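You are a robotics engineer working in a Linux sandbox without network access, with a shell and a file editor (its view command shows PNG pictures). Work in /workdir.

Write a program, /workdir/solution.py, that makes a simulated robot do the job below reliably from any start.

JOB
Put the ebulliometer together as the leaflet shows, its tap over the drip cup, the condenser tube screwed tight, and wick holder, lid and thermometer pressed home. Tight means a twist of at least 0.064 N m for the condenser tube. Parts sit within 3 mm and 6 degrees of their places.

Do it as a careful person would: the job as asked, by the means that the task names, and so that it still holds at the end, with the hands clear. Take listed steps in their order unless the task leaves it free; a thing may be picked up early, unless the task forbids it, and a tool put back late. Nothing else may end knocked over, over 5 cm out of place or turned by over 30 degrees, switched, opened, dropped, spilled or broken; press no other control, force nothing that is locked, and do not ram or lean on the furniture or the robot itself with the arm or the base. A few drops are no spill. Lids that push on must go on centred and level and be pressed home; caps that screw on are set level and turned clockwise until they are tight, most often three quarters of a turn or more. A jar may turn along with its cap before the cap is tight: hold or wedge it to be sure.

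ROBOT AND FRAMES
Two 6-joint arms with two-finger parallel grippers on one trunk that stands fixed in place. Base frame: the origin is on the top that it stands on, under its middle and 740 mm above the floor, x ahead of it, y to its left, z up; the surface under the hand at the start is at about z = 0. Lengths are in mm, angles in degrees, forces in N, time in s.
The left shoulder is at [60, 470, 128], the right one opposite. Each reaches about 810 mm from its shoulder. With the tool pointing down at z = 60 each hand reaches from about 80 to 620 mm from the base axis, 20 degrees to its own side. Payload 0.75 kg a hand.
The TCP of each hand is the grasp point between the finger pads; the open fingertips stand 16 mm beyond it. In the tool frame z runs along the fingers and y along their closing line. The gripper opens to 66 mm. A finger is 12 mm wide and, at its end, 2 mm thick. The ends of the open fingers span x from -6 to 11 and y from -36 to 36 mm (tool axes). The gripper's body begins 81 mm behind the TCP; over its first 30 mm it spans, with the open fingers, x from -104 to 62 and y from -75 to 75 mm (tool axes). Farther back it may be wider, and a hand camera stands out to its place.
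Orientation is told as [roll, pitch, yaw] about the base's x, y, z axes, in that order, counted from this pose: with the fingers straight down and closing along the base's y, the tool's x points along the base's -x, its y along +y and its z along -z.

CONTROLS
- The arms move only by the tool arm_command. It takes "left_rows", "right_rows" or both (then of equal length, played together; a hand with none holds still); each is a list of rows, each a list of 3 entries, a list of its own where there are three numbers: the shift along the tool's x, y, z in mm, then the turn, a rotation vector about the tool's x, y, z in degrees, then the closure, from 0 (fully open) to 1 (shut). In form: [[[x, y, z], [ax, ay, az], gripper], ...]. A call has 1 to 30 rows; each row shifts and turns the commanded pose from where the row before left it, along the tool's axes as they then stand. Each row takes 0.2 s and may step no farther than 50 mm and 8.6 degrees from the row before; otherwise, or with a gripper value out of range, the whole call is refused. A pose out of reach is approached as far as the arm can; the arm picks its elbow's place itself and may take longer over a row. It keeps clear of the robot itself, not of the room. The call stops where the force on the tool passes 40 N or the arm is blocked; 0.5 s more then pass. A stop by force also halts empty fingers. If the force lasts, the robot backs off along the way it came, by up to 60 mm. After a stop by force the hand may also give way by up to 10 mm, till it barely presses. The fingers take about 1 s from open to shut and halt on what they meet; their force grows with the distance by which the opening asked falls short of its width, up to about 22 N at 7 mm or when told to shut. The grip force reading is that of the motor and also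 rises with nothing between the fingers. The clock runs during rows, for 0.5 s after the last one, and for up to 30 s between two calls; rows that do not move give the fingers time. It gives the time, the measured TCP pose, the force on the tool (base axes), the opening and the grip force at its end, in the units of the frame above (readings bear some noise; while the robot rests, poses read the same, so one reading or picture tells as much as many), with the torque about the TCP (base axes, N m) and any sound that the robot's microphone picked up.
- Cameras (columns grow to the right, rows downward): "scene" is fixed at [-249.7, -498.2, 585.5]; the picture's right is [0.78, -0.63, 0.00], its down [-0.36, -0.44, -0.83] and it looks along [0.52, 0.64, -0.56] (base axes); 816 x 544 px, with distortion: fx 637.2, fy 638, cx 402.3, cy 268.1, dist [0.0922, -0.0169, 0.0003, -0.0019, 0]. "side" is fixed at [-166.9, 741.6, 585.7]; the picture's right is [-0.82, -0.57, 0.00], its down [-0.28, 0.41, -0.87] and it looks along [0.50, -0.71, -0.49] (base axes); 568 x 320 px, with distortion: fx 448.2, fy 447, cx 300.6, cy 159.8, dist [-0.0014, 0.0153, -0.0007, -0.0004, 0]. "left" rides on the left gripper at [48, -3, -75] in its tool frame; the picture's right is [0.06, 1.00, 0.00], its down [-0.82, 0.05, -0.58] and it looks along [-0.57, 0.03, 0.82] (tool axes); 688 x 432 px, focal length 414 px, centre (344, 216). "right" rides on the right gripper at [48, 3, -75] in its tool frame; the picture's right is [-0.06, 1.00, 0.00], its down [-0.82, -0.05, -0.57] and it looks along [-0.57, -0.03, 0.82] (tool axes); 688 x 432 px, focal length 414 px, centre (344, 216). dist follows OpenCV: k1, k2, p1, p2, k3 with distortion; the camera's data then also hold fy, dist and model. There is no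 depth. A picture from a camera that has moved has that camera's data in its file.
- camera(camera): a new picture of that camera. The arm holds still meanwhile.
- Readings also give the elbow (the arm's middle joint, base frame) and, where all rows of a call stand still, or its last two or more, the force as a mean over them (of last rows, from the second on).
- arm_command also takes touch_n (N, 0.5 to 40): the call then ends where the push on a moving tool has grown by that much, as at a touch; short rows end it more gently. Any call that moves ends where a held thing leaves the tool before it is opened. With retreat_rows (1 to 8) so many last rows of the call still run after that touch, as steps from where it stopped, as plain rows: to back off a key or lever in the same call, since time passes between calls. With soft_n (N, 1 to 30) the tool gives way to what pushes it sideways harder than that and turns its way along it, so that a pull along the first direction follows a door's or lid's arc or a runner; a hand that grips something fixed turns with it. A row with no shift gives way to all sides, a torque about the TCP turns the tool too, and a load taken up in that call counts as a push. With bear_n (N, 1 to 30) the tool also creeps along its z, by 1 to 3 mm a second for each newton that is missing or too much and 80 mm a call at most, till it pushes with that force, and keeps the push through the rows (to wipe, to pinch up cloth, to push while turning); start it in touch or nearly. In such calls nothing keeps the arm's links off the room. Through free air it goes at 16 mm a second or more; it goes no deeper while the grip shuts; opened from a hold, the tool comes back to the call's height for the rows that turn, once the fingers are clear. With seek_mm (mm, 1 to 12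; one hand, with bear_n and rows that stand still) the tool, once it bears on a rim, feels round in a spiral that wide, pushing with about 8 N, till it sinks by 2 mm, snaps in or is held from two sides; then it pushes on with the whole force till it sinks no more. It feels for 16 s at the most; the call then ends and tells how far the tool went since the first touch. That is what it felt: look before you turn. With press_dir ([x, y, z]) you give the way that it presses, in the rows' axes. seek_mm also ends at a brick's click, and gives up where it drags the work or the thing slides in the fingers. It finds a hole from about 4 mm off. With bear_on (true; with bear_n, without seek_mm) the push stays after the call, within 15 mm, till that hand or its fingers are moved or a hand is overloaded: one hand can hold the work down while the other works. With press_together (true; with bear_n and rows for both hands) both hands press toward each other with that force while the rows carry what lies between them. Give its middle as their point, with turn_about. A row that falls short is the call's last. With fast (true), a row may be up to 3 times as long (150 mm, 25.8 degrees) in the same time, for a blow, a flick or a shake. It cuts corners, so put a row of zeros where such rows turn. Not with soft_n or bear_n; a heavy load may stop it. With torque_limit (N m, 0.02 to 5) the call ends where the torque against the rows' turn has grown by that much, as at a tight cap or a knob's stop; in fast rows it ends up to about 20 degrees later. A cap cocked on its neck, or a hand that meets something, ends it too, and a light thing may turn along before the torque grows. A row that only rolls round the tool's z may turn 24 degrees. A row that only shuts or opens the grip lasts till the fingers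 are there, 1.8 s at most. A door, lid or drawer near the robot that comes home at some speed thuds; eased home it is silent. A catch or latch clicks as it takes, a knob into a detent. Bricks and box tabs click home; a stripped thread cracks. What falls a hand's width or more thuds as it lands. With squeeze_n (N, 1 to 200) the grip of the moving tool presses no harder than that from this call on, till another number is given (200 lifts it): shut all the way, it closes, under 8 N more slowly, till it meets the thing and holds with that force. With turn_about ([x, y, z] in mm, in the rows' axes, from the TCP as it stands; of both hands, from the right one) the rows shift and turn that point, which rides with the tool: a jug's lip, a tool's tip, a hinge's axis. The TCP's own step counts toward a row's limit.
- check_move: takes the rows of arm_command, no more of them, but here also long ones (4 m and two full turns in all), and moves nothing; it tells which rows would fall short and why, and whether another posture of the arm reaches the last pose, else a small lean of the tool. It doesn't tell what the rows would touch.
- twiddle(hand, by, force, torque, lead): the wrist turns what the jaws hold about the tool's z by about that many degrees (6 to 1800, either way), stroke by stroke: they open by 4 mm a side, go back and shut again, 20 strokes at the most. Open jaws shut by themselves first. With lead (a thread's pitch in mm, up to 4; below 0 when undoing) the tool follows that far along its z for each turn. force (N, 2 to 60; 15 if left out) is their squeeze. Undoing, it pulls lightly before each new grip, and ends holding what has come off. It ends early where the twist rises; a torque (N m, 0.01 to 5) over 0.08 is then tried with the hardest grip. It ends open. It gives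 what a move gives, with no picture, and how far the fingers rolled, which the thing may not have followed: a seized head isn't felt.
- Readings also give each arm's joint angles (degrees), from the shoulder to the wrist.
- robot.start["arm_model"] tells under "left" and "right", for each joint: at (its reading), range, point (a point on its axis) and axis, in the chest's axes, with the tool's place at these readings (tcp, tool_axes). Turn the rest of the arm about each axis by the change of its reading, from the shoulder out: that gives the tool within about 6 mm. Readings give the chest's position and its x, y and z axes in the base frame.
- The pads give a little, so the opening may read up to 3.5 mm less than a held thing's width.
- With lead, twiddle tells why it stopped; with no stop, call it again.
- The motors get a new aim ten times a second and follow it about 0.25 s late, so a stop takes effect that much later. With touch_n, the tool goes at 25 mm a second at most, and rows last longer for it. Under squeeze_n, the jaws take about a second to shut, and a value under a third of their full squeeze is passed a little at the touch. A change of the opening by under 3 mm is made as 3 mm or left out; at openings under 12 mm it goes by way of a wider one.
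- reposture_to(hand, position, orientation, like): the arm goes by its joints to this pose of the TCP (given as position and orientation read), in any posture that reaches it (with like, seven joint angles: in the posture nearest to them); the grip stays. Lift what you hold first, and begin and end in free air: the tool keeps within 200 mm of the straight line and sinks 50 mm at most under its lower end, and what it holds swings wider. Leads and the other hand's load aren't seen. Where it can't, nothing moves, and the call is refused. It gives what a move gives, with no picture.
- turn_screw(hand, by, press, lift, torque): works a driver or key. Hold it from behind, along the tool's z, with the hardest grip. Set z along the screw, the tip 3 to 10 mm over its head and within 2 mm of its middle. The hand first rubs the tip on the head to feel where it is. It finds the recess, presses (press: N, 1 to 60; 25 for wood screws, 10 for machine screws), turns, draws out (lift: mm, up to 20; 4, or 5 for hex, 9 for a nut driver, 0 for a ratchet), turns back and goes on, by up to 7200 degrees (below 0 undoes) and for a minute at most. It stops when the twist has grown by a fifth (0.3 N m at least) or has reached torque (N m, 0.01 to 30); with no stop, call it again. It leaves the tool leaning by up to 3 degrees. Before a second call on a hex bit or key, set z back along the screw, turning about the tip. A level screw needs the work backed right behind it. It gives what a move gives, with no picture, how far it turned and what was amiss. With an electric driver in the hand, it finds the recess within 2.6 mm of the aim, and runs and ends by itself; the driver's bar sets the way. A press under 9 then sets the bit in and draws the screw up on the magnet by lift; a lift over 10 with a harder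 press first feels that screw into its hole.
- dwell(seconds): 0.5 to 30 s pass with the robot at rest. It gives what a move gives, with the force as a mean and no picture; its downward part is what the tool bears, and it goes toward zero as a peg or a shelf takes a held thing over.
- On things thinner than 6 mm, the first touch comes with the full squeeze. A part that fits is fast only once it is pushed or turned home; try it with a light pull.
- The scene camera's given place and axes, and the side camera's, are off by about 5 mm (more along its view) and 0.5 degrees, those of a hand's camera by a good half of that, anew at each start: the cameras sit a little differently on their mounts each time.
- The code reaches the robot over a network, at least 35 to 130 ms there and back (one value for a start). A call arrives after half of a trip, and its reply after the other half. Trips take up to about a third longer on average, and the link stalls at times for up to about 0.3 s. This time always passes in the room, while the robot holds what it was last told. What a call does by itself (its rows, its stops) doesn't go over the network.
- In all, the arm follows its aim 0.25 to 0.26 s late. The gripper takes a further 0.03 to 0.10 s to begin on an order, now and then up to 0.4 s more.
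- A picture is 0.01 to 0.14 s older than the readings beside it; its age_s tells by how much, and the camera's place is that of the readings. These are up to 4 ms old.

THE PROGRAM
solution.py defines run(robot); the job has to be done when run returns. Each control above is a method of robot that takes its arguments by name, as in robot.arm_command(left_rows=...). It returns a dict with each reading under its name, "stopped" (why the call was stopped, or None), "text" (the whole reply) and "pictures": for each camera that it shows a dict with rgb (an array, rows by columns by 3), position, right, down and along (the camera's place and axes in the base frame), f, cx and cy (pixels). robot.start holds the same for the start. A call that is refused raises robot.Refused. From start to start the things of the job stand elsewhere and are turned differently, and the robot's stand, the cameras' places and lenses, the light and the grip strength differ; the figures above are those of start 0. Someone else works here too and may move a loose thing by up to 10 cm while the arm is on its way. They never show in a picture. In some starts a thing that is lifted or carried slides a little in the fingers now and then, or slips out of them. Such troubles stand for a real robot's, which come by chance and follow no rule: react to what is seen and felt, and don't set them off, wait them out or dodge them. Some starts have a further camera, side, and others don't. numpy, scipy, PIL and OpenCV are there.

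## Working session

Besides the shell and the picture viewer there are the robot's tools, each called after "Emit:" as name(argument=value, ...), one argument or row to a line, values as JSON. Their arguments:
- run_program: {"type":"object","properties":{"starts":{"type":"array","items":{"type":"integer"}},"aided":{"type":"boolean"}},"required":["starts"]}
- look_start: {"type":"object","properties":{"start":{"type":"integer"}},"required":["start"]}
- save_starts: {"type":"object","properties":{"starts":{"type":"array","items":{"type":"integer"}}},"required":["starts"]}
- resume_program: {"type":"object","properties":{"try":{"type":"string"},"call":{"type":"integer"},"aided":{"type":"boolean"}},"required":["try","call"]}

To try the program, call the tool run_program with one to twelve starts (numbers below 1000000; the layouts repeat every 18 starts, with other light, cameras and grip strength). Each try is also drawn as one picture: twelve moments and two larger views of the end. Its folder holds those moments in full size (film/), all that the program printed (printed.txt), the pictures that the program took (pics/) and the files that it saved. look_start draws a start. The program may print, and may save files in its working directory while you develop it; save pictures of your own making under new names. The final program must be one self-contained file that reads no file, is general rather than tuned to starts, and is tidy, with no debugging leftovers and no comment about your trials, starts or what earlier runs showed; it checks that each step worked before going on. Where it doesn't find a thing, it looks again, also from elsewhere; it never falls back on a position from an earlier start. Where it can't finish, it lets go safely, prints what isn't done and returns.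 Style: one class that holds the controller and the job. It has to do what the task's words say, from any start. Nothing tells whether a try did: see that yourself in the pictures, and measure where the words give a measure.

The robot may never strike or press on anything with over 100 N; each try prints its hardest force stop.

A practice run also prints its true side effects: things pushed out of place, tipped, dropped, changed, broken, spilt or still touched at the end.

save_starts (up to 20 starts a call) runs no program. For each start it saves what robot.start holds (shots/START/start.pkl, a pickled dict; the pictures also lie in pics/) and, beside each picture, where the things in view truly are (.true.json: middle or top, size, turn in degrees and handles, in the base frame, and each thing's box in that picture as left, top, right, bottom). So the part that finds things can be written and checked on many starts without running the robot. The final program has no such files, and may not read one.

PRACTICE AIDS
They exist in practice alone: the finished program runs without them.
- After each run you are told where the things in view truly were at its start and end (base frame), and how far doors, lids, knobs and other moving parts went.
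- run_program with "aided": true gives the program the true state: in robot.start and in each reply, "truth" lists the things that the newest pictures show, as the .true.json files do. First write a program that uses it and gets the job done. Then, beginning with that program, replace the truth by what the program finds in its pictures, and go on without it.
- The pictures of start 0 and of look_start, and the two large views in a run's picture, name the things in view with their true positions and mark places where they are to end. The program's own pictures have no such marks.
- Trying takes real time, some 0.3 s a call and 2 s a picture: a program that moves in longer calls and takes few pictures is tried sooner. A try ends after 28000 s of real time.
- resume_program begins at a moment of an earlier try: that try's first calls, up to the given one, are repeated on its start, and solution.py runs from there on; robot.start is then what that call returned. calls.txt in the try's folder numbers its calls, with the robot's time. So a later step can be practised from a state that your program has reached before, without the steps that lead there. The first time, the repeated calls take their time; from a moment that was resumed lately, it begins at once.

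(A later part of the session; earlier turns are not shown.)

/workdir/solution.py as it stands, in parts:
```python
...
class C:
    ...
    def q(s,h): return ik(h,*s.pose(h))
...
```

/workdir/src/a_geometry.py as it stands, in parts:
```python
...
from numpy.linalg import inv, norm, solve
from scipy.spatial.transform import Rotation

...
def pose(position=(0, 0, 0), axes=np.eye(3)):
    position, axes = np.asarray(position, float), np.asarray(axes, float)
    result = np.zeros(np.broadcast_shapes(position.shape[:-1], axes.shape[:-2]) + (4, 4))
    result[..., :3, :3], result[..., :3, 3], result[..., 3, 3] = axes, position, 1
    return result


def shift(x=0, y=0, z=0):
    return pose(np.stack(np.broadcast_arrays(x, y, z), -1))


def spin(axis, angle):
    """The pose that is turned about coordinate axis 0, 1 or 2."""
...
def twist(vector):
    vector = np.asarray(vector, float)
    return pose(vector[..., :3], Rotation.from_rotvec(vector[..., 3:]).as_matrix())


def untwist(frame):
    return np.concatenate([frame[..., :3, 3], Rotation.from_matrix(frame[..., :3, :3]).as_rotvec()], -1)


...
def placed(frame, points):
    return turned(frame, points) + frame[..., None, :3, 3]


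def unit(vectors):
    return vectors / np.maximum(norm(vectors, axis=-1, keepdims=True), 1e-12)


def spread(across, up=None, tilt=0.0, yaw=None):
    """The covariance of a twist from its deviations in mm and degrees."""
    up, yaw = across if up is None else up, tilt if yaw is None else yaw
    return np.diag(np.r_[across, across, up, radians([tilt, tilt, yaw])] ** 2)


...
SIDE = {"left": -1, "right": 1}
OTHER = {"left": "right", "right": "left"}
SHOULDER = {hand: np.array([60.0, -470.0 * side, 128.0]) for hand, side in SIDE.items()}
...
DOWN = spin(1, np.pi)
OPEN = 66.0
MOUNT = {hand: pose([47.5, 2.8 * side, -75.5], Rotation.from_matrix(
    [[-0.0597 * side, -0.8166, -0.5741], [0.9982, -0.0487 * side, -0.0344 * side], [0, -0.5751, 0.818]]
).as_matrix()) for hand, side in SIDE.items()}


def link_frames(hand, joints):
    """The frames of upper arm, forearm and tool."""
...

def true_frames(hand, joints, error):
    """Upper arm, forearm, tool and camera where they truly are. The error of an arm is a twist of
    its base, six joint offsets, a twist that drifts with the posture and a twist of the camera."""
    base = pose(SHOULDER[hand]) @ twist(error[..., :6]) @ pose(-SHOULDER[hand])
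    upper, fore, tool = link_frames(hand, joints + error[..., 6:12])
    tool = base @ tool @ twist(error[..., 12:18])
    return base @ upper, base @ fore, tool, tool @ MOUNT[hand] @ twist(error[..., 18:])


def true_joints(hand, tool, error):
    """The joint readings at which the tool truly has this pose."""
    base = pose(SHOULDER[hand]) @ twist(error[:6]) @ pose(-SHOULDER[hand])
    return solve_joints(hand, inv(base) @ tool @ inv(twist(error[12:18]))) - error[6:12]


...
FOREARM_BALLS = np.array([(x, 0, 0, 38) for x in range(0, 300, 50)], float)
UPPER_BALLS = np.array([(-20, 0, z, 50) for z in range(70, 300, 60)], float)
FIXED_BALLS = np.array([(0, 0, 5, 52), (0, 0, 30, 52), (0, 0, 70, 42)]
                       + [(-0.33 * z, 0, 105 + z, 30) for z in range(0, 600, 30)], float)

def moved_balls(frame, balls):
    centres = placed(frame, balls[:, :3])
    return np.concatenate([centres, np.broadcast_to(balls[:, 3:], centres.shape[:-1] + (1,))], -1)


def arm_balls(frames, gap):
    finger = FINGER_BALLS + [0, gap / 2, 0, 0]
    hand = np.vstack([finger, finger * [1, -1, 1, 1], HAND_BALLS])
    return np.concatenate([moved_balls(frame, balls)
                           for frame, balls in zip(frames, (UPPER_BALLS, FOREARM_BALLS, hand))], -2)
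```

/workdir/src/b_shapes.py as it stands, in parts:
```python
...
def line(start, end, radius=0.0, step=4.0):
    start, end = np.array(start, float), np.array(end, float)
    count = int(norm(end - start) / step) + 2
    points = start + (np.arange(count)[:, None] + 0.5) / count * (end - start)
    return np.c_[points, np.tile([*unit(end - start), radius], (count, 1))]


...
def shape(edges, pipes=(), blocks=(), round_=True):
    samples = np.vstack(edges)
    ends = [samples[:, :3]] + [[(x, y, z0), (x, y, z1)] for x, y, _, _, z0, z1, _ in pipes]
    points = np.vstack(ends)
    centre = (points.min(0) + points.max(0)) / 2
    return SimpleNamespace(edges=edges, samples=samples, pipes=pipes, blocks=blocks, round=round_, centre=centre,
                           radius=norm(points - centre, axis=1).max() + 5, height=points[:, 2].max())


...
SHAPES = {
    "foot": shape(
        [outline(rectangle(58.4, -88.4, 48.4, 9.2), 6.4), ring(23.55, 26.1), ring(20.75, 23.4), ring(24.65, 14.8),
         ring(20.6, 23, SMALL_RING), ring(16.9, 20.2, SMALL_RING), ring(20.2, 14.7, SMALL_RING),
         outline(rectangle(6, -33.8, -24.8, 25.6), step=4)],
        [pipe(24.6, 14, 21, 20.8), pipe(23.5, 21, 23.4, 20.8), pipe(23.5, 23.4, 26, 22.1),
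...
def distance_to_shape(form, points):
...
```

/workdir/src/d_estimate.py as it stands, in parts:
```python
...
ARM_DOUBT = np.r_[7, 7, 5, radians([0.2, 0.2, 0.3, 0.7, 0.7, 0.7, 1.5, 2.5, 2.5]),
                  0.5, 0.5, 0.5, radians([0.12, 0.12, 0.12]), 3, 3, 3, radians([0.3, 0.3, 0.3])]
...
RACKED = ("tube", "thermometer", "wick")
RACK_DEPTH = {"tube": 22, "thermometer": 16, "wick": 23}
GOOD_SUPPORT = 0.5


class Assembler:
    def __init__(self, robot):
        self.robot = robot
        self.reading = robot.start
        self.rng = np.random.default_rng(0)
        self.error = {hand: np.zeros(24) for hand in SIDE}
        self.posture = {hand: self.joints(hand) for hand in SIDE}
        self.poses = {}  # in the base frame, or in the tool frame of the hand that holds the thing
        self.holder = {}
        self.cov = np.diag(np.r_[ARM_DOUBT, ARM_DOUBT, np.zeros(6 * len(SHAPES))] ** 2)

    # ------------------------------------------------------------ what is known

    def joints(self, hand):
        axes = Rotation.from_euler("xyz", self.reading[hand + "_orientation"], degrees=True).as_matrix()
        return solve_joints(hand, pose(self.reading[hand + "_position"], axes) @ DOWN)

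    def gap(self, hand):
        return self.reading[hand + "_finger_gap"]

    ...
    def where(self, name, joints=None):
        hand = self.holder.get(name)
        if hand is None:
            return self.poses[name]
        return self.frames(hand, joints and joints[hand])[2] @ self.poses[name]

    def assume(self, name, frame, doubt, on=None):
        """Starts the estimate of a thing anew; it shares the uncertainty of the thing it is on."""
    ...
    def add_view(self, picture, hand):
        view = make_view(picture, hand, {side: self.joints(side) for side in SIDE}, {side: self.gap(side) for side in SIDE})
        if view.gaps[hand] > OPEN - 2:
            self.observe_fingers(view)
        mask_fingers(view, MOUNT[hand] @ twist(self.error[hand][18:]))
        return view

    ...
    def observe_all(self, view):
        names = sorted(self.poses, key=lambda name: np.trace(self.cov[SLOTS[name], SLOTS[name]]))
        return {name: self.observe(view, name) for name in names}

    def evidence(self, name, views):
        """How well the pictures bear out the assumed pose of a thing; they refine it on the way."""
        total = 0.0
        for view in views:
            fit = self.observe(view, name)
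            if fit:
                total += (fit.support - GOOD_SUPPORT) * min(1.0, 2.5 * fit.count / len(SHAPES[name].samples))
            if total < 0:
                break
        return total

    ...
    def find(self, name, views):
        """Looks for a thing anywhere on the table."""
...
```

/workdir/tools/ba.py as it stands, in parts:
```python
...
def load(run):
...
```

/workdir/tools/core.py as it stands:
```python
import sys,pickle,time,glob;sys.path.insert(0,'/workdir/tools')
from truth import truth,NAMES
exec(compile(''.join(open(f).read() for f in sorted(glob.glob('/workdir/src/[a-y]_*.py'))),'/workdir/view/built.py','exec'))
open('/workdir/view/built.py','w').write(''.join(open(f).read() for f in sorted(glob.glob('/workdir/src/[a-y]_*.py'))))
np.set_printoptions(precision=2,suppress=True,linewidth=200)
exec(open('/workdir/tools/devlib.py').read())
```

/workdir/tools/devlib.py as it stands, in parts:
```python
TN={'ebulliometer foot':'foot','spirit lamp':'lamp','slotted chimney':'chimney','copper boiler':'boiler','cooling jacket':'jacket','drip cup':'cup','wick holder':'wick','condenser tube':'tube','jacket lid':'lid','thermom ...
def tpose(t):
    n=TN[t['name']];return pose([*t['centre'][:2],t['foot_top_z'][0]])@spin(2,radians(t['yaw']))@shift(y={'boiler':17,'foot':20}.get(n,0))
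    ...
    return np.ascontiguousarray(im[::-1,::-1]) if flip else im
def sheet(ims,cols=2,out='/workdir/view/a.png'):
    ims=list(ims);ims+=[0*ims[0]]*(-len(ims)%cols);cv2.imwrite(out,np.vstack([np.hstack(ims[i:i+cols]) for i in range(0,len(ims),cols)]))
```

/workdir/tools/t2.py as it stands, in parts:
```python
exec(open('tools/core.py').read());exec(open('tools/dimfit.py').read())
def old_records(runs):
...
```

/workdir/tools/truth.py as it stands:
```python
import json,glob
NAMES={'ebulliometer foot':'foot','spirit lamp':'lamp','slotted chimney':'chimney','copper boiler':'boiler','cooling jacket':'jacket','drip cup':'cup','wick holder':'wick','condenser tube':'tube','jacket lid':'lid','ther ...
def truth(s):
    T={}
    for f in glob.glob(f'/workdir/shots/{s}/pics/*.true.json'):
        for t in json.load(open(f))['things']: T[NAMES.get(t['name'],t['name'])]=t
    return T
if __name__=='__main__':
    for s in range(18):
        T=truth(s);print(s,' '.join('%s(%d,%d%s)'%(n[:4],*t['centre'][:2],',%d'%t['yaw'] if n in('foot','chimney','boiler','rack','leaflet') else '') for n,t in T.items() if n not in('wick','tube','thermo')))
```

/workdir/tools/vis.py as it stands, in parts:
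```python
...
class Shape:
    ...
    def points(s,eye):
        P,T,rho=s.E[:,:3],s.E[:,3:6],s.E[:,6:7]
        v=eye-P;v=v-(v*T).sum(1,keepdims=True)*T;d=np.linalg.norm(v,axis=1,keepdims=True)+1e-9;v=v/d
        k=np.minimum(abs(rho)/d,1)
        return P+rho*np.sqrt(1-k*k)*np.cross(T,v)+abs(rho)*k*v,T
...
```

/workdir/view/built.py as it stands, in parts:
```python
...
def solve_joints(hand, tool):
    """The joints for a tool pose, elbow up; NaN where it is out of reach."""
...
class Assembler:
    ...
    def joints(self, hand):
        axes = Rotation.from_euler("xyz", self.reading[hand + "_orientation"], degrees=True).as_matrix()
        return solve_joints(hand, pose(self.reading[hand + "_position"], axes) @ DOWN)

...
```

```bash
cd /workdir; python3 - <<'E'
s=open('src/a_geometry.py').read()
s=s.replace('''for z in range(70, 300, 60)], float)''','''for z in (130, 190, 250)], float)''')
s=s.replace('''FIXED_BALLS = np.array([(0, 0, 5, 52), (0, 0, 30, 52), (0, 0, 70, 42)]
''','''FIXED_BALLS = np.array([(60, 470, 20, 95), (60, -470, 20, 95), (0, 0, 5, 52), (0, 0, 30, 52), (0, 0, 70, 42)]
''')
s=s.replace('''OPEN = 66.0
''','''OPEN = 66.0
JOINT_RANGE = radians([(-100, 130), (-90, 66), (28, 165), (-140, 140), (12, 122), (-168, 168)])
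JOINT_PLAY = radians([0.15, 0.4, 0.4, 0.14, 0.25, 0.2])
PARKED = radians([0, -35, 95, 0, 110, 0])
''')
s=s.replace('''def true_frames(''','''def joint_margin(joints):
    """How far the joints keep from their limits, a straight elbow and a straight wrist."""
    return np.nan_to_num(np.minimum(joints - JOINT_RANGE[:, 0], JOINT_RANGE[:, 1] - joints), nan=-9).min(-1)


def pointing(heading, lean):
    """The tool pointing down, leaning toward the heading with its camera behind."""
    return spin(2, heading) @ spin(1, -lean) @ DOWN


def true_frames(''')
open('src/a_geometry.py','w').write(s)
s=open('src/d_estimate.py').read()
s=s.replace('''        self.holder = {}
''','''        self.holder = {}
        self.closure = {hand: 0.0 for hand in SIDE}
        self.lead = {hand: np.zeros(6) for hand in SIDE}  # how far the commanded joints are ahead of the real ones
''')
s=s.replace('''            if total < 0:
''','''            if total < -0.2:
''')
open('src/d_estimate.py','w').write(s)
E
cat > src/e_motion.py <<'E'
    # ------------------------------------------------------------ moving

    def joints_for(self, hand, tool):
        return true_joints(hand, tool, self.error[hand])

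    def load_balls(self, hand):
        """Balls round what a hand holds, in its tool frame."""
        return np.vstack([np.zeros((0, 4))] + [moved_balls(self.poses[name], SHAPES[name].balls)
                                               for name, holder in self.holder.items() if holder == hand])

    def clearance(self, hand, joints, gap=None, load=None, ignore=(), other_joints=None):
        """The least room round an arm and its load, for each row of joints."""
        frames, other = self.frames(hand, joints), OTHER[hand]
        balls = np.concatenate([arm_balls(frames, self.gap(hand) if gap is None else gap),
                                moved_balls(frames[2], self.load_balls(hand) if load is None else load)], -2)
        centres = balls[..., :3]
        room = np.minimum(centres[..., 2], WALL - centres[..., 0])
        for name in self.poses:
            if name not in ignore and self.holder.get(name) != hand:
                local, form = placed(inv(self.where(name)), centres), SHAPES[name]
                near = norm(local - form.centre, axis=-1) < form.radius + 110
                room[near] = np.minimum(room[near], distance_to_shape(form, local[near]))
        obstacles = np.vstack([FIXED_BALLS, arm_balls(self.frames(other, other_joints), self.gap(other)) + [0, 0, 0, 15]])
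        squares = (centres * centres).sum(-1)[..., None] - 2 * centres @ obstacles[:, :3].T + (obstacles[:, :3] ** 2).sum(1)
        room = np.minimum(room, (np.sqrt(squares.clip(0)) - obstacles[:, 3]).min(-1))
        return (room - balls[..., 3]).min(-1)

    def play(self, hand, path, rest=0, **options):
        """Sends the steps between the rows of joints, then some rows of rest. Tells why it stopped."""
        tools = link_frames(hand, np.vstack([path] + [path[-1]] * rest))[2]
        rows = [[step[:3].tolist(), np.degrees(step[3:]).tolist(), self.closure[hand]]
                for step in untwist(inv(tools[:-1]) @ tools[1:])]
        before = self.joints(hand)
        for index in range(0, len(rows), 30):
            self.reading = self.robot.arm_command(**{hand + "_rows": rows[index:index + 30]}, **options)
            if self.reading["stopped"]:
                break
        self.lead[hand] = self.lead[hand] + path[-1] - path[0] - (self.joints(hand) - before)
        return self.reading["stopped"]

    def move(self, hand, change, pace=40.0, rest=1, **options):
        """Changes the joints through free air, along a straight line between them."""
        before = self.joints(hand)
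        tools = link_frames(hand, before + np.linspace(0, 1, 21)[:, None] * change)[2]
        steps = untwist(inv(tools[:-1]) @ tools[1:])
        count = int(20 * max(norm(steps[:, :3], axis=1).max() / pace, norm(steps[:, 3:], axis=1).max() / radians(8))) + 1
        shares = np.linspace(0, 1, count + 1) if count < 3 else np.r_[0, np.linspace(0.4, count - 0.4, count + 1) / count, 1]
        stopped = self.play(hand, before + shares[:, None] * change, rest, **options)
        moved = self.joints(hand) - before
        self.lead[hand] = np.where(abs(moved) > radians(0.15), np.sign(moved) * JOINT_PLAY,
                                   self.lead[hand].clip(-JOINT_PLAY, JOINT_PLAY))
        return stopped

    def step_to(self, hand, goal, **options):
        """One move toward the joints of the goal, with the play of each joint taken up."""
        change = goal - self.joints(hand)
        taken_up = (np.sign(change) * JOINT_PLAY - self.lead[hand]) * (abs(change) / radians(0.1)).clip(0, 1) ** 2
        return self.move(hand, change + taken_up, **options)

    def settle(self, hand, tool, point=np.zeros(3), across=0.5, up=1.5, tries=6):
        """Brings a point of the tool to where it lies at this pose of the tool, and tells if it got there."""
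        for _ in range(tries + 1):
            miss = (placed(self.tool(hand), point[None]) - placed(tool, point[None]))[0]
            if norm(miss[:2]) < across and abs(miss[2]) < up and norm(untwist(inv(tool) @ self.tool(hand))[3:]) < radians(0.6):
                return True
            goal = self.joints_for(hand, tool)
            if _ == tries or np.isnan(goal).any() or self.step_to(hand, goal, pace=15):
                return False

    def glide(self, hand, tool, pace=15.0):
        """Moves the tool along a straight line."""
        start = self.tool(hand)
        change = untwist(inv(start) @ tool)
        count = int(max(norm(change[:3]) / pace, norm(change[3:]) / radians(5))) + 1
        path = self.joints_for(hand, start @ twist(np.linspace(0, 1, count + 1)[:, None] * change))
        if np.isnan(path).any():
            raise RuntimeError("the way leads out of reach")
        heading = np.sign(path[1] - path[0]) * JOINT_PLAY
        path[1:] += (heading - self.lead[hand]) * (abs(path[-1] - path[0]) / radians(0.3)).clip(0, 1)
        stopped = self.play(hand, path, rest=1)
        moved = self.joints(hand) - path[0]
        self.lead[hand] = np.where(abs(moved) > radians(0.15), np.sign(moved) * JOINT_PLAY,
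                                   self.lead[hand].clip(-JOINT_PLAY, JOINT_PLAY))
        return stopped

    def route(self, hand, goal):
        """Joint waypoints that lead to the goal with room to spare, or None."""
        nodes = [self.joints(hand), goal]
        shares = np.linspace(0, 1, 17)[:, None]
        if self.clearance(hand, nodes[0] + shares * (goal - nodes[0])).min() > 40:
            return [goal]
        for end in nodes[:2]:
            tool = self.frames(hand, end)[2]
            inward = unit((SHOULDER[hand] - tool[:3, 3]) * [1, 1, 0])
            options = [self.joints_for(hand, pose(up * Z + back * inward) @ tool)
                       for up, back in ((50, 0), (20, 70), (110, 40), (170, 130))]
            nodes += [option for option in options if joint_margin(option) > 0] + [np.r_[end[0], PARKED[1:5], end[5]]]
        nodes = np.array(nodes)
        first, second = np.triu_indices(len(nodes), 1)
        paths = nodes[first, None] + shares * (nodes[second] - nodes[first])[:, None]
        room = self.clearance(hand, paths)
        lengths = norm(np.diff(self.frames(hand, paths)[2][..., :3, 3], axis=1), axis=2).sum(1)
        costs = np.full((len(nodes),) * 2, np.inf)
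        costs[first, second] = costs[second, first] = np.where(
            room.min(1) > min(8, room[0, 0] - 2, room[0, -1] - 2),
            120 + lengths * (1 + (((45 - room).clip(0) / 12) ** 4).mean(1)), np.inf)
        previous = shortest_path(costs, indices=1, return_predecessors=True)[1]
        waypoints, index = [], previous[0]
        while index >= 0:
            waypoints.append(nodes[index])
            index = previous[index]
        return waypoints or None

    def travel(self, hand, goal):
        waypoints = self.route(hand, goal)
        if waypoints is None:
            raise RuntimeError(f"the {hand} arm finds no free way")
        for waypoint in waypoints:
            stopped = self.move(hand, waypoint - self.joints(hand), pace=30 if hand in self.holder.values() else 45,
                                rest=int(waypoint is waypoints[-1]))
            if stopped:
                raise RuntimeError(f"the {hand} arm was stopped: {stopped}")

    def set_gap(self, hand, gap, **options):
        self.closure[hand] = float(np.clip(1 - gap / OPEN, 0, 1))
        self.play(hand, self.joints(hand)[None], rest=2, **options)

    def park(self, hand):
        if abs(self.joints(hand) - PARKED).max() > 0.1:
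            self.travel(hand, PARKED)

    # ------------------------------------------------------------ looking

    def shoot(self, hand):
        return self.add_view(self.robot.camera(camera=hand)["pictures"][hand], hand)

    def sweep(self):
        """Pictures of the whole table from both hands, taken from above all that stands on it."""
        views = []
        for hand, side in SIDE.items():
            self.park(OTHER[hand])
            for heading, reach, height, twirl, lean in SWEEP:
                tool = (pose(SHOULDER[hand] * [1, 1, 0]) @ spin(2, side * radians(heading)) @ shift(reach, 0, height)
                        @ pointing(side * radians(twirl), radians(lean)))
                goal = self.joints_for(hand, tool)
                if self.clearance(hand, goal[None])[0] > 30:
                    self.travel(hand, goal)
                    views.append(self.shoot(hand))
        return views

    def survey(self):
        """Finds all things and calibrates both arms on them."""
        for hand in SIDE:
            self.set_gap(hand, OPEN)
            self.glide(hand, shift(z=max(0, 290 - self.tool(hand)[2, 3])) @ self.tool(hand), pace=40)
        views = self.sweep()
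        for name in SEARCH_ORDER:
            self.find(name, views)
        self.cov = np.diag(np.r_[ARM_DOUBT, ARM_DOUBT, np.zeros(6 * len(SHAPES))] ** 2)
        for name, frame in self.poses.items():
            if name in RACKED:
                self.assume(name, frame, spread(0.5, 0.4, 0.4, 0), "rack" if "rack" in self.poses else None)
            else:
                self.assume(name, frame, spread(5, 0.05, 0.05, 0 if SHAPES[name].round else 2))
        for view in views:
            self.observe_all(view)
        return views

E
python3 - <<'E'
s=open('/workdir/src/a_geometry.py').read()
s=s.replace("from scipy.spatial.transform","from scipy.sparse.csgraph import shortest_path\nfrom scipy.spatial.transform")
open('/workdir/src/a_geometry.py','w').write(s)
s=open('/workdir/src/b_shapes.py').read()
s=s.replace('''    return SimpleNamespace(edges=edges, samples=samples, pipes=pipes, blocks=blocks, round=round_, centre=centre,
                           radius=norm(points - centre, axis=1).max() + 5, height=points[:, 2].max())
''','''    balls = [(x, y, z, outer) for x, y, _, outer, bottom, top, _ in pipes
             for z in np.linspace(bottom, top, int((top - bottom) / max(outer, 8)) + 2)]
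    return SimpleNamespace(edges=edges, samples=samples, pipes=pipes, blocks=blocks, balls=np.array(balls), round=round_,
                           centre=centre, radius=norm(points - centre, axis=1).max() + 5, height=points[:, 2].max())
''')
open('/workdir/src/b_shapes.py','w').write(s)
s=open('/workdir/src/d_estimate.py').read()
s=s.replace('''GOOD_SUPPORT = 0.5
''','''SEARCH_ORDER = ("foot", "rack", "leaflet", "boiler", "chimney", "cup", "jacket", "lamp", "lid", *RACKED)
GOOD_SUPPORT = 0.5
WALL = 700.0
# Where a hand stands to see the table: heading from its shoulder toward the middle, reach and
# height of the tool, its own heading from there, and its lean.
SWEEP = [(-20, 190, 300, 0, 0), (10, 190, 300, 5, 5), (38, 190, 300, 0, 0), (62, 190, 300, 0, 10),
         (85, 200, 300, 0, -5), (80, 400, 290, -60, 0), (62, 420, 280, 15, -5), (42, 400, 300, 60, -10),
         (25, 340, 320, 40, 15)]
''')
open('/workdir/src/d_estimate.py','w').write(s)
E
cat > tools/dev.py <<'E'


# ======== development harness
import pickle as _pk, time as _time, traceback as _tb
np.set_printoptions(precision=2,suppress=True,linewidth=200)
class Logged:
    def __init__(s,robot): s.r=robot;s.start=robot.start;s.Refused=robot.Refused;s.log=[('start',{},robot.start)];s.truth={};s.note(robot.start)
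    def note(s,r):
        for t in r.get('truth') or []:
            if t['name'] in TN: s.truth[TN[t['name']]]=t
    def __getattr__(s,k):
        def call(**a):
            r=getattr(s.r,k)(**a);s.note(r);c=dict(r)
            if c.get('pictures'): c['pictures']={h:{**p,'rgb':cv2.imencode('.png',p['rgb'])[1]} for h,p in c['pictures'].items()}
            s.log.append((k,a,c));return r
        return call
    def save(s): _pk.dump(s.log,open('log.pkl','wb'))
def run(robot):
    R=Logged(robot);A=Assembler(R)
    try: experiment(A,R)
    except Exception: _tb.print_exc(file=__import__('sys').stdout)
    finally: R.save()
E
cat > build.sh <<'E'
#!/bin/bash
# build.sh [experiment file]
cd /workdir
if [ -n "$1" ]; then cat src/[a-y]_*.py tools/devlib.py tools/dev.py "$1" > solution.py; else cat src/[a-z]_*.py > solution.py; fi
python3 -m py_compile solution.py
E
chmod +x build.sh
cat > exp/e1.py <<'E'
def experiment(A,R):
    t0=_time.time();V=A.survey();print('survey',len(V),round(_time.time()-t0),'s sim',A.reading['time_s'])
    for n in SHAPES:
        print(n,(untwist(inv(tpose(R.truth[n]))@A.poses[n])*[1,1,1,57,57,57]).round(1) if n in A.poses and n in R.truth else ('MISSING' if n not in A.poses else 'no truth'),end='; ')
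    print();A.park('right');out=[]
    for h in SIDE:
        A.park(OTHER[h])
        for reach,z,lean in((330,160,0),(480,160,0),(560,250,45),(700,250,55)):
            T=pose(SHOULDER[h]*[1,1,0])@spin(2,SIDE[h]*radians(65))@shift(reach,0,z)@pointing(0,radians(lean));q=A.joints_for(h,T)
            if A.clearance(h,q[None])[0]<30: continue
            A.travel(h,q);res=[]
            for k in range(7):
                G=T if k==0 else pose(A.rng.normal(size=3)*[1.5,1.5,1]+[0,0,-4*(k>3)*(k-3)])@T@twist(np.r_[0,0,0,A.rng.normal(size=3)*.01]);e=[]
                for i in range(4):
                    A.step_to(h,A.joints_for(h,G),pace=15);m=A.tool(h)[:3,3]-G[:3,3];e.append((norm(m[:2]),abs(m[2])))
                    out.append((h,reach,k,i,A.joints_for(h,G),A.joints(h),A.lead[h].copy()))
                res.append(e)
            a=A.tool(h);A.play(h,A.joints(h)[None],rest=5);res=np.array(res)
            print(h,reach,'xy',res[...,0].mean(0),res[...,0].max(0),'z',res[...,1].mean(0),'creep',A.tool(h)[:3,3]-a[:3,3])
    _pk.dump(out,open('servo.pkl','wb'));print(round(_time.time()-t0),len(R.log))
E
./build.sh exp/e1.py
```

```text
(no output)
```

Emit:
run_program(
  starts=[4],
  aided=true,
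)

```text
start 4: the program ran to its end; ended at 3 s after 3 calls; force stops 0; side effects: none; picture: runs/007_start4/film.png
truly, at the start (base frame, mm): ebulliometer foot middle [298.0, 221.0, 13.0], turned -21.0 degrees; spirit lamp middle [286.0, 70.0, 17.0], turned -8.0 degrees; slotted chimney middle [107.0, 147.0, 38.0], turned 40.0 degrees; copper boiler middle [305.0, 504.0, 47.0], turned 62.0 degrees; cooling jacket middle [48.0, 229.0, 31.0], turned -158.0 degrees; drip cup middle [323.0, 589.0, 19.0], turned -8.0 degrees; wick holder middle [305.0, -87.0, 38.0], turned -80.0 degrees; condenser tube middle [317.0, -151.0, 74.0], turned -80.0 degrees; jacket lid middle [494.0, -184.0, 7.0], turned -27.0 degrees; thermometer middle [328.0, -215.0, 105.0], turned -80.0 degrees; ebulliometer leaflet middle [532.0, 300.0, 133.0], turned -88.0 degrees; thermometer holder middle [317.0, -151.0, 17.0], turned -80.0 degrees
truly, at the end (base frame, mm): ebulliometer foot middle [298.0, 221.0, 13.0], turned -21.0 degrees; spirit lamp middle [286.0, 70.0, 17.0], turned -8.0 degrees; slotted chimney middle [107.0, 147.0, 38.0], turned 40.0 degrees; copper boiler middle [305.0, 504.0, 47.0], turned 62.0 degrees; cooling jacket middle [48.0, 229.0, 31.0], turned -158.0 degrees; drip cup middle [323.0, 589.0, 19.0], turned -8.0 degrees; wick holder middle [305.0, -87.0, 38.0], turned -80.0 degrees; condenser tube middle [317.0, -151.0, 74.0], turned -80.0 degrees; jacket lid middle [494.0, -184.0, 7.0], turned -27.0 degrees; thermometer middle [328.0, -215.0, 105.0], turned -80.0 degrees; thermometer holder middle [317.0, -151.0, 17.0], turned -80.0 degrees; ebulliometer leaflet middle [532.0, 300.0, 133.0], turned -88.0 degrees
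Traceback (most recent call last):
  File "solution.py", line 944, in run
    try: experiment(A,R)
         ~~~~~~~~~~^^^^^
  File "solution.py", line 948, in experiment
    t0=_time.time();V=A.survey();print('survey',len(V),round(_time.time()-t0),'s sim',A.reading['time_s'])
                      ~~~~~~~~^^
  File "solution.py", line 899, in survey
    self.glide(hand, shift(z=max(0, 290 - self.tool(hand)[2, 3])) @ self.tool(hand), pace=40)
    ~~~~~~~~~~^^^^^^^^^^^^^^^^^^^^^^^^^^^^^^^^^^^^^^^^^^^^^^^^^^^^^^^^^^^^^^^^^^^^^^^^^^^^^^^
  File "solution.py", line 821, in glide
    raise RuntimeError("the way leads out of reach")
RuntimeError: the way leads out of reach
```

```bash
cd /workdir; python3 - <<'E'
s=open('/workdir/src/e_motion.py').read()
s=s.replace('''            self.set_gap(hand, OPEN)
            self.glide(hand, shift(z=max(0, 290 - self.tool(hand)[2, 3])) @ self.tool(hand), pace=40)
''','''            self.move(hand, (PARKED - self.joints(hand)) * [0, 1, 1, 1, 1, 0], rest=0)
''')
open('/workdir/src/e_motion.py','w').write(s)
E
./build.sh exp/e1.py
```

```text
(no output)
```

Emit:
run_program(
  starts=[4],
  aided=true,
)

```text
start 4: the program ran to its end; ended at 335 s after 282 calls; force stops 0; side effects: none; picture: runs/008_start4/film.png
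truly, at the start (base frame, mm): ebulliometer foot middle [298.0, 221.0, 13.0], turned -21.0 degrees; spirit lamp middle [286.0, 70.0, 17.0], turned -8.0 degrees; slotted chimney middle [107.0, 147.0, 38.0], turned 40.0 degrees; copper boiler middle [305.0, 504.0, 47.0], turned 62.0 degrees; cooling jacket middle [48.0, 229.0, 31.0], turned -158.0 degrees; drip cup middle [323.0, 589.0, 19.0], turned -8.0 degrees; wick holder middle [305.0, -87.0, 38.0], turned -80.0 degrees; condenser tube middle [317.0, -151.0, 74.0], turned -80.0 degrees; jacket lid middle [494.0, -184.0, 7.0], turned -27.0 degrees; thermometer middle [328.0, -215.0, 105.0], turned -80.0 degrees; ebulliometer leaflet middle [532.0, 300.0, 133.0], turned -88.0 degrees; thermometer holder middle [317.0, -151.0, 17.0], turned -80.0 degrees
truly, at the end (base frame, mm): ebulliometer foot middle [298.0, 221.0, 13.0], turned -21.0 degrees; spirit lamp middle [286.0, 70.0, 17.0], turned -8.0 degrees; slotted chimney middle [107.0, 147.0, 38.0], turned 40.0 degrees; copper boiler middle [305.0, 504.0, 47.0], turned 62.0 degrees; cooling jacket middle [48.0, 229.0, 31.0], turned -158.0 degrees; drip cup middle [323.0, 589.0, 19.0], turned -8.0 degrees; wick holder middle [305.0, -87.0, 38.0], turned -80.0 degrees; condenser tube middle [317.0, -151.0, 74.0], turned -80.0 degrees; jacket lid middle [494.0, -184.0, 7.0], turned -27.0 degrees; thermometer middle [328.0, -215.0, 105.0], turned -80.0 degrees; ebulliometer leaflet middle [532.0, 300.0, 133.0], turned -88.0 degrees; thermometer holder middle [317.0, -151.0, 17.0], turned -80.0 degrees
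survey 18 59 s sim 54.3
foot [-2.2  0.6 -0.   0.  -0.   0. ]; rack [-0.2 -0.5 -0.  -0.1 -0.   0.4]; leaflet [-2.2 -1.3  0.  -0.  -0.  -0.2]; lamp [ -1.3   1.    0.    0.    0.  131.4]; cup [ -4.9   0.9  -0.    0.   -0.  -11.1]; wick [ 0.1  0.2  0.2  0.9 -0.8  0.4]; chimney [-1.6  0.5  0.  -0.   0.   1.3]; boiler [-1.   4.   0.   0.   0.   0.4]; tube [ 0.  -0.2 -0.3  0.  -0.3  0.4]; jacket [   2.5   -0.8   -0.     0.    -0.  -118.4]; lid [   0.8    1.4   -0.    -0.     0.  -177.6]; thermometer MISSING; 
left 330 xy [1.27 0.8  0.93 1.29] [3.26 1.49 1.51 2.62] z [0.83 0.97 0.64 1.09] creep [-0.1  0.   0.2]
left 480 xy [1.02 0.56 0.81 0.69] [1.74 0.89 1.32 1.14] z [2.27 1.36 2.49 1.23] creep [-0.    0.2  -0.49]
left 560 xy [2.1  1.23 1.17 1.08] [3.35 2.74 2.87 1.59] z [3.1  1.28 1.67 1.91] creep [ 0.   -0.21  0.7 ]
left 700 xy [1.73 0.84 0.75 0.96] [3.87 1.28 1.09 1.45] z [7.73 2.01 1.44 3.47] creep [-0.01 -0.   -0.5 ]
right 330 xy [0.89 0.87 0.94 1.  ] [1.64 1.3  1.5  1.84] z [0.5  0.67 0.75 0.34] creep [-0.1 -0.2 -0.2]
right 480 xy [0.9  1.05 1.43 1.1 ] [1.7  1.88 3.49 2.08] z [3.16 1.72 1.56 1.28] creep [0.1 0.1 0.3]
right 560 xy [1.12 1.23 0.99 1.29] [2.27 2.43 3.01 2.01] z [3.28 1.33 1.54 1.16] creep [0.  0.2 0.1]
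right 700 xy [1.36 0.78 1.12 0.87] [2.68 1.74 1.74 1.67] z [7.78 3.04 2.73 3.76] creep [-0.3  -0.19  0.8 ]
227 283
```

```bash
cd /workdir; cat > /tmp/sv.py <<'E'
exec(open('tools/core.py').read())
L=pickle.load(open('runs/008_start4/log.pkl','rb'))
def J(r,h): return solve_joints(h,pose(r[h+'_position'],Rotation.from_euler('xyz',r[h+'_orientation'],degrees=True).as_matrix())@DOWN)
prev=L[0][2];rows=[]
for k,a,r in L[1:]:
    if k!='arm_command': continue
    h='left' if 'left_rows' in a else 'right';q=J(prev,h);T=link_frames(h,q)[2]
    for w in a[h+'_rows']: T=T@twist(np.r_[w[0],radians(w[1])])
    rows.append((h,np.degrees(solve_joints(h,T)-q),np.degrees(J(r,h)-q),np.degrees(q)));prev=r
pickle.dump(rows,open('/tmp/rows.pkl','wb'))
rows=[r for r in rows if r[0]=='left']
big=[i for i,r in enumerate(rows) if abs(r[1]).max()>8]
W,H=1500,150;im=np.full((6*H,W,3),255,np.uint8);seg=rows[big[-4]+1:big[-2]] if 0 else rows[-118:-58]
c=np.cumsum([r[1]*(abs(r[1]).max()<8) for r in seg],0);m=np.cumsum([r[2]*(abs(r[1]).max()<8) for r in seg],0)
for j in range(6):
    cv2.line(im,(0,j*H),(W,j*H),(0,0,0),1);mid=(c[:,j].max()+c[:,j].min())/2;s=H*.9/max(np.ptp(c[:,j]),1)
    cv2.putText(im,'j%d %.0f px/deg'%(j+1,s),(5,j*H+15),0,.5,(0,0,0))
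    for d,col in((c,(0,0,255)),(m+(c-m).mean(0),(255,0,0))):
        P=np.c_[np.arange(len(d))*W/len(d),j*H+H/2-(d[:,j]-mid)*s].astype(np.int32);cv2.polylines(im,[P],False,col,1,cv2.LINE_AA)
        for p in P: cv2.circle(im,tuple(p),2,col,-1)
cv2.imwrite('view/a.png',im)
E
python3 /tmp/sv.py
```

```text
(no output)
```

View /workdir/view/a.png

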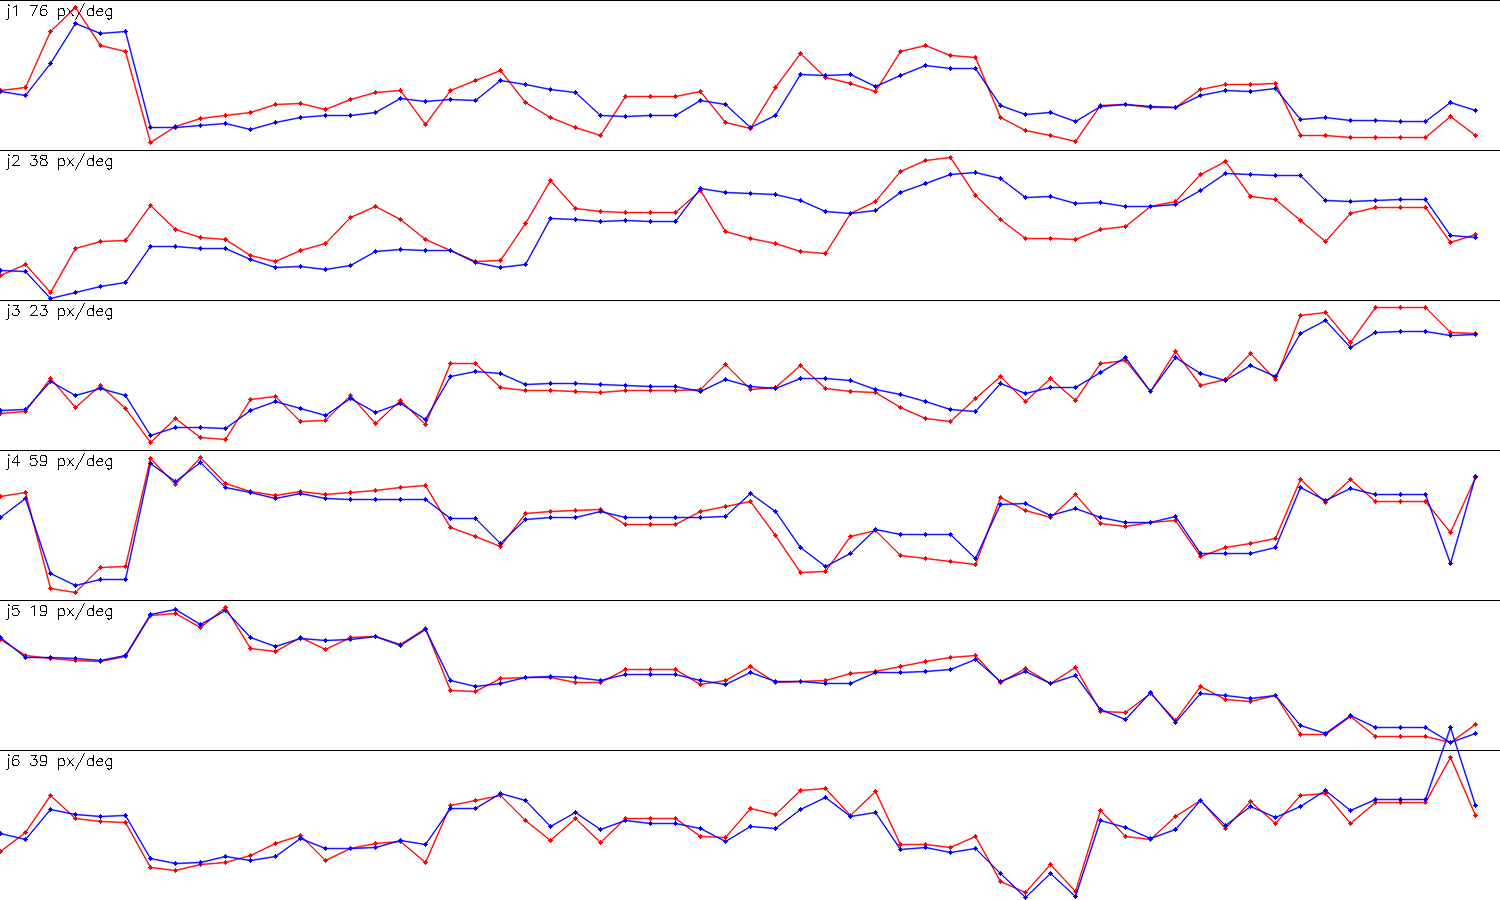

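```bash
cd /workdir; cat > /tmp/sv2.py <<'E'
import pickle,numpy as np,cv2
rows=pickle.load(open('/tmp/rows.pkl','rb'));blocks=[];cur=[]
for r in rows:
    if abs(r[2][:3]).max()>5 or abs(r[2]).max()>8 or np.isnan(r[1]).any() or (cur and cur[0][0]!=r[0]):
        if len(cur)>20: blocks.append(cur)
        cur=[]
    else: cur.append(r)
blocks.append(cur)
S=480;im=np.full((2*S,3*S,3),255,np.uint8);cols=[(255,0,0),(0,150,0),(0,0,255),(0,160,200)]
for j in range(6):
    o=np.array([j%3*S+S//2,j//3*S+S//2]);rng=[.8,1.8,1.8,.8,1.2,1][j];s=S/2/rng
    for g in np.arange(-2,2.01,.2):
        if abs(g)<rng:
            c=(0,0,0) if abs(g)<.01 else (225,225,225);cv2.line(im,tuple((o+[g*s,-S/2]).astype(int)),tuple((o+[g*s,S/2]).astype(int)),c);cv2.line(im,tuple((o+[-S/2,g*s]).astype(int)),tuple((o+[S/2,g*s]).astype(int)),c)
    cv2.line(im,tuple(o+[-S//2,S//2]),tuple(o+[S//2,-S//2]),(180,180,180));cv2.putText(im,'j%d'%(j+1),tuple(o-[S//2-5,S//2-20]),0,.6,(0,0,0))
    for b,B in enumerate(blocks):
        c=np.cumsum([r[1][j] for r in B]);d=np.array([r[2][j] for r in B]);m=np.cumsum(d);lead=c-m+d
        off=np.median(c-m)
        for x,y in zip(lead-off,d):
            if abs(x)<rng and abs(y)<rng: cv2.circle(im,tuple((o+[x*s,-y*s]).astype(int)),2,cols[b%4],-1)
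print(len(blocks));cv2.imwrite('view/a.png',im)
E
python3 /tmp/sv2.py
```

```text
8
```

View /workdir/view/a.png

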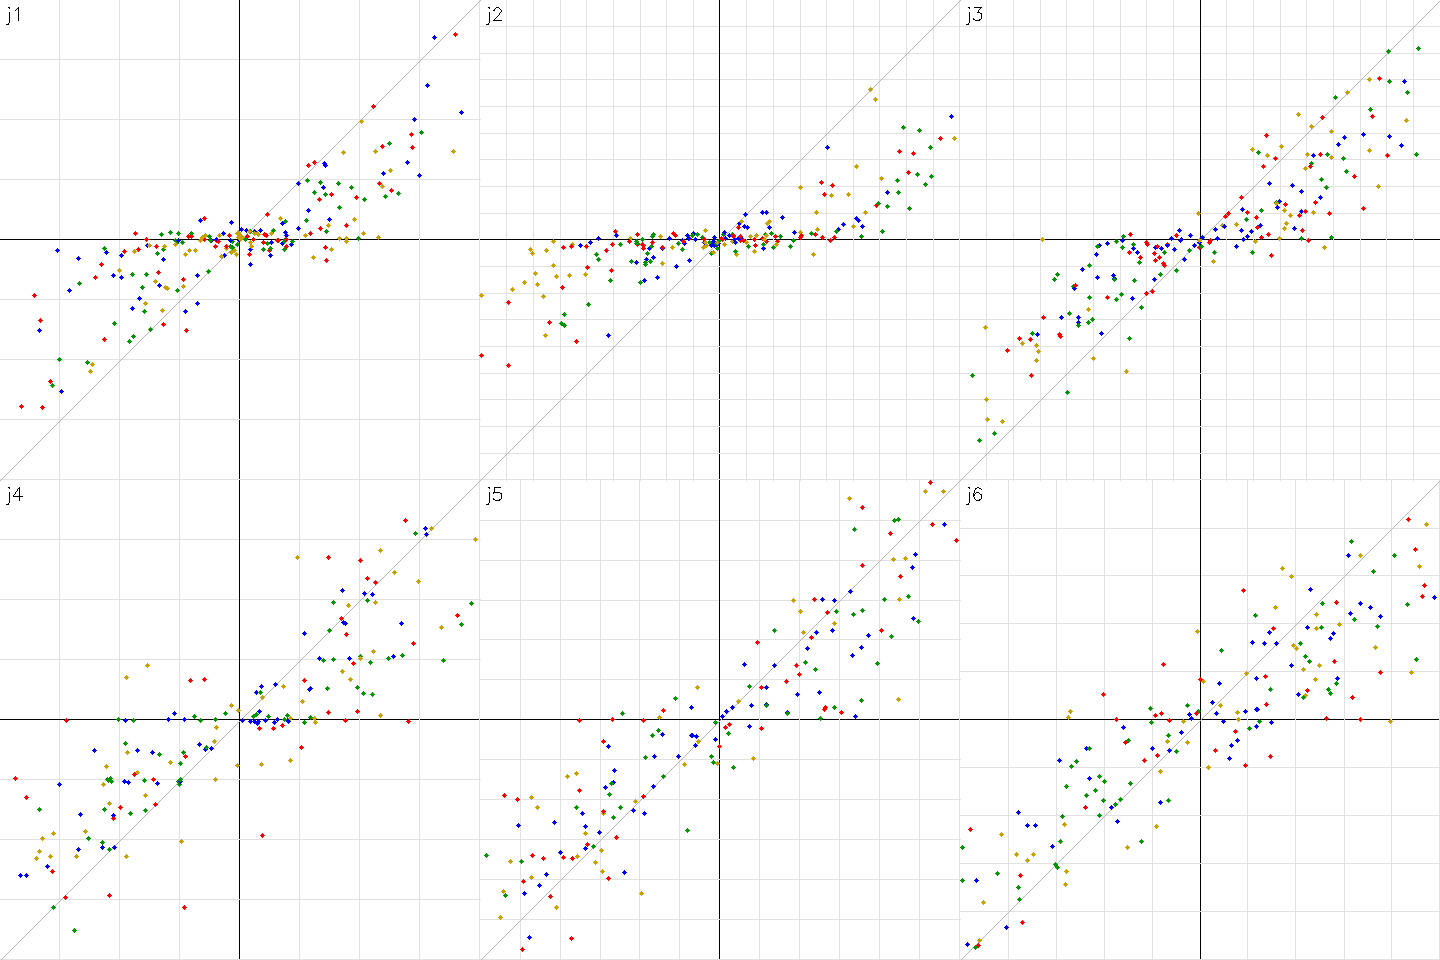

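```bash
cd /workdir; cat > exp/e2.py <<'E'
def experiment(A,R):
    for hand in SIDE: A.move(hand,(PARKED-A.joints(hand))*[0,1,1,1,1,0],rest=0)
    A.park('right');h='left';out={}
    T=pose(SHOULDER[h]*[1,1,0])@spin(2,SIDE[h]*radians(30))@shift(470,0,230)@pointing(0,0);A.travel(h,A.joints_for(h,T))
    for j,st in enumerate((.06,.16,.14,.08,.1,.1)):
        o=[];c=np.zeros(6)
        for s in [1]*8+[-1]*14+[1]*10+[0]*2:
            d=np.eye(6)[j]*radians(st*s);c+=d;q=A.joints(h);A.play(h,np.array([q,q+d]));o.append(np.r_[np.degrees(c),np.degrees(A.joints(h)),np.delete(A.reading[h+'_joint angles'],2)])
        out[j]=np.array(o)
    _pk.dump(out,open('servo.pkl','wb'))
E
./build.sh exp/e2.py
```

```text
(no output)
```

Emit:
run_program(
  starts=[4],
)

```text
start 4: the program ran to its end; ended at 175 s after 208 calls; force stops 0; side effects: none; picture: runs/009_start4/film.png
truly, at the start (base frame, mm): ebulliometer foot middle [298.0, 221.0, 13.0], turned -21.0 degrees; spirit lamp middle [286.0, 70.0, 17.0], turned -8.0 degrees; slotted chimney middle [107.0, 147.0, 38.0], turned 40.0 degrees; copper boiler middle [305.0, 504.0, 47.0], turned 62.0 degrees; cooling jacket middle [48.0, 229.0, 31.0], turned -158.0 degrees; drip cup middle [323.0, 589.0, 19.0], turned -8.0 degrees; wick holder middle [305.0, -87.0, 38.0], turned -80.0 degrees; condenser tube middle [317.0, -151.0, 74.0], turned -80.0 degrees; jacket lid middle [494.0, -184.0, 7.0], turned -27.0 degrees; thermometer middle [328.0, -215.0, 105.0], turned -80.0 degrees; ebulliometer leaflet middle [532.0, 300.0, 133.0], turned -88.0 degrees; thermometer holder middle [317.0, -151.0, 17.0], turned -80.0 degrees
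truly, at the end (base frame, mm): ebulliometer foot middle [298.0, 221.0, 13.0], turned -21.0 degrees; spirit lamp middle [286.0, 70.0, 17.0], turned -8.0 degrees; slotted chimney middle [107.0, 147.0, 38.0], turned 40.0 degrees; copper boiler middle [305.0, 504.0, 47.0], turned 62.0 degrees; cooling jacket middle [48.0, 229.0, 31.0], turned -158.0 degrees; drip cup middle [323.0, 589.0, 19.0], turned -8.0 degrees; wick holder middle [305.0, -87.0, 38.0], turned -80.0 degrees; condenser tube middle [317.0, -151.0, 74.0], turned -80.0 degrees; jacket lid middle [494.0, -184.0, 7.0], turned -27.0 degrees; thermometer middle [328.0, -215.0, 105.0], turned -80.0 degrees; ebulliometer leaflet middle [532.0, 300.0, 133.0], turned -88.0 degrees
```

```bash
cd /workdir; cat > /tmp/sv3.py <<'E'
import pickle,numpy as np,cv2,glob
O=pickle.load(open(sorted(glob.glob('runs/*/servo.pkl'))[-1],'rb'));W,H=500,400;im=np.full((2*H,3*W,3),255,np.uint8)
for j,o in O.items():
    org=np.array([j%3*W,j//3*H+H/2]);s=H*.45/max(abs(o[:,j]).max(),.1)*.8;x=np.arange(len(o))*W/len(o)
    for g in np.arange(-2,2,.2):
        if abs(g*s)<H/2: cv2.line(im,(int(org[0]),int(org[1]+g*s)),(int(org[0]+W-10),int(org[1]+g*s)),(230,230,230))
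    for k in range(6):
        if k!=j: cv2.polylines(im,[(org+np.c_[x,-(o[:,6+k]-o[0,6+k])*s]).astype(np.int32)],False,(170,170,170),1)
    for d,col in((o[:,j],(0,0,255)),(o[:,6+j]-o[0,6+j],(255,0,0)),(o[:,12+j]-o[0,6+j],(0,160,0))):
        P=(org+np.c_[x,-d*s]).astype(np.int32);cv2.polylines(im,[P],False,col,1,cv2.LINE_AA)
        for p in P: cv2.circle(im,tuple(p),2,col,-1)
    cv2.putText(im,'j%d'%(j+1),(int(org[0])+5,int(org[1]-H/2)+20),0,.6,(0,0,0))
cv2.imwrite('view/a.png',im)
E
python3 /tmp/sv3.py
```

```text
(no output)
```

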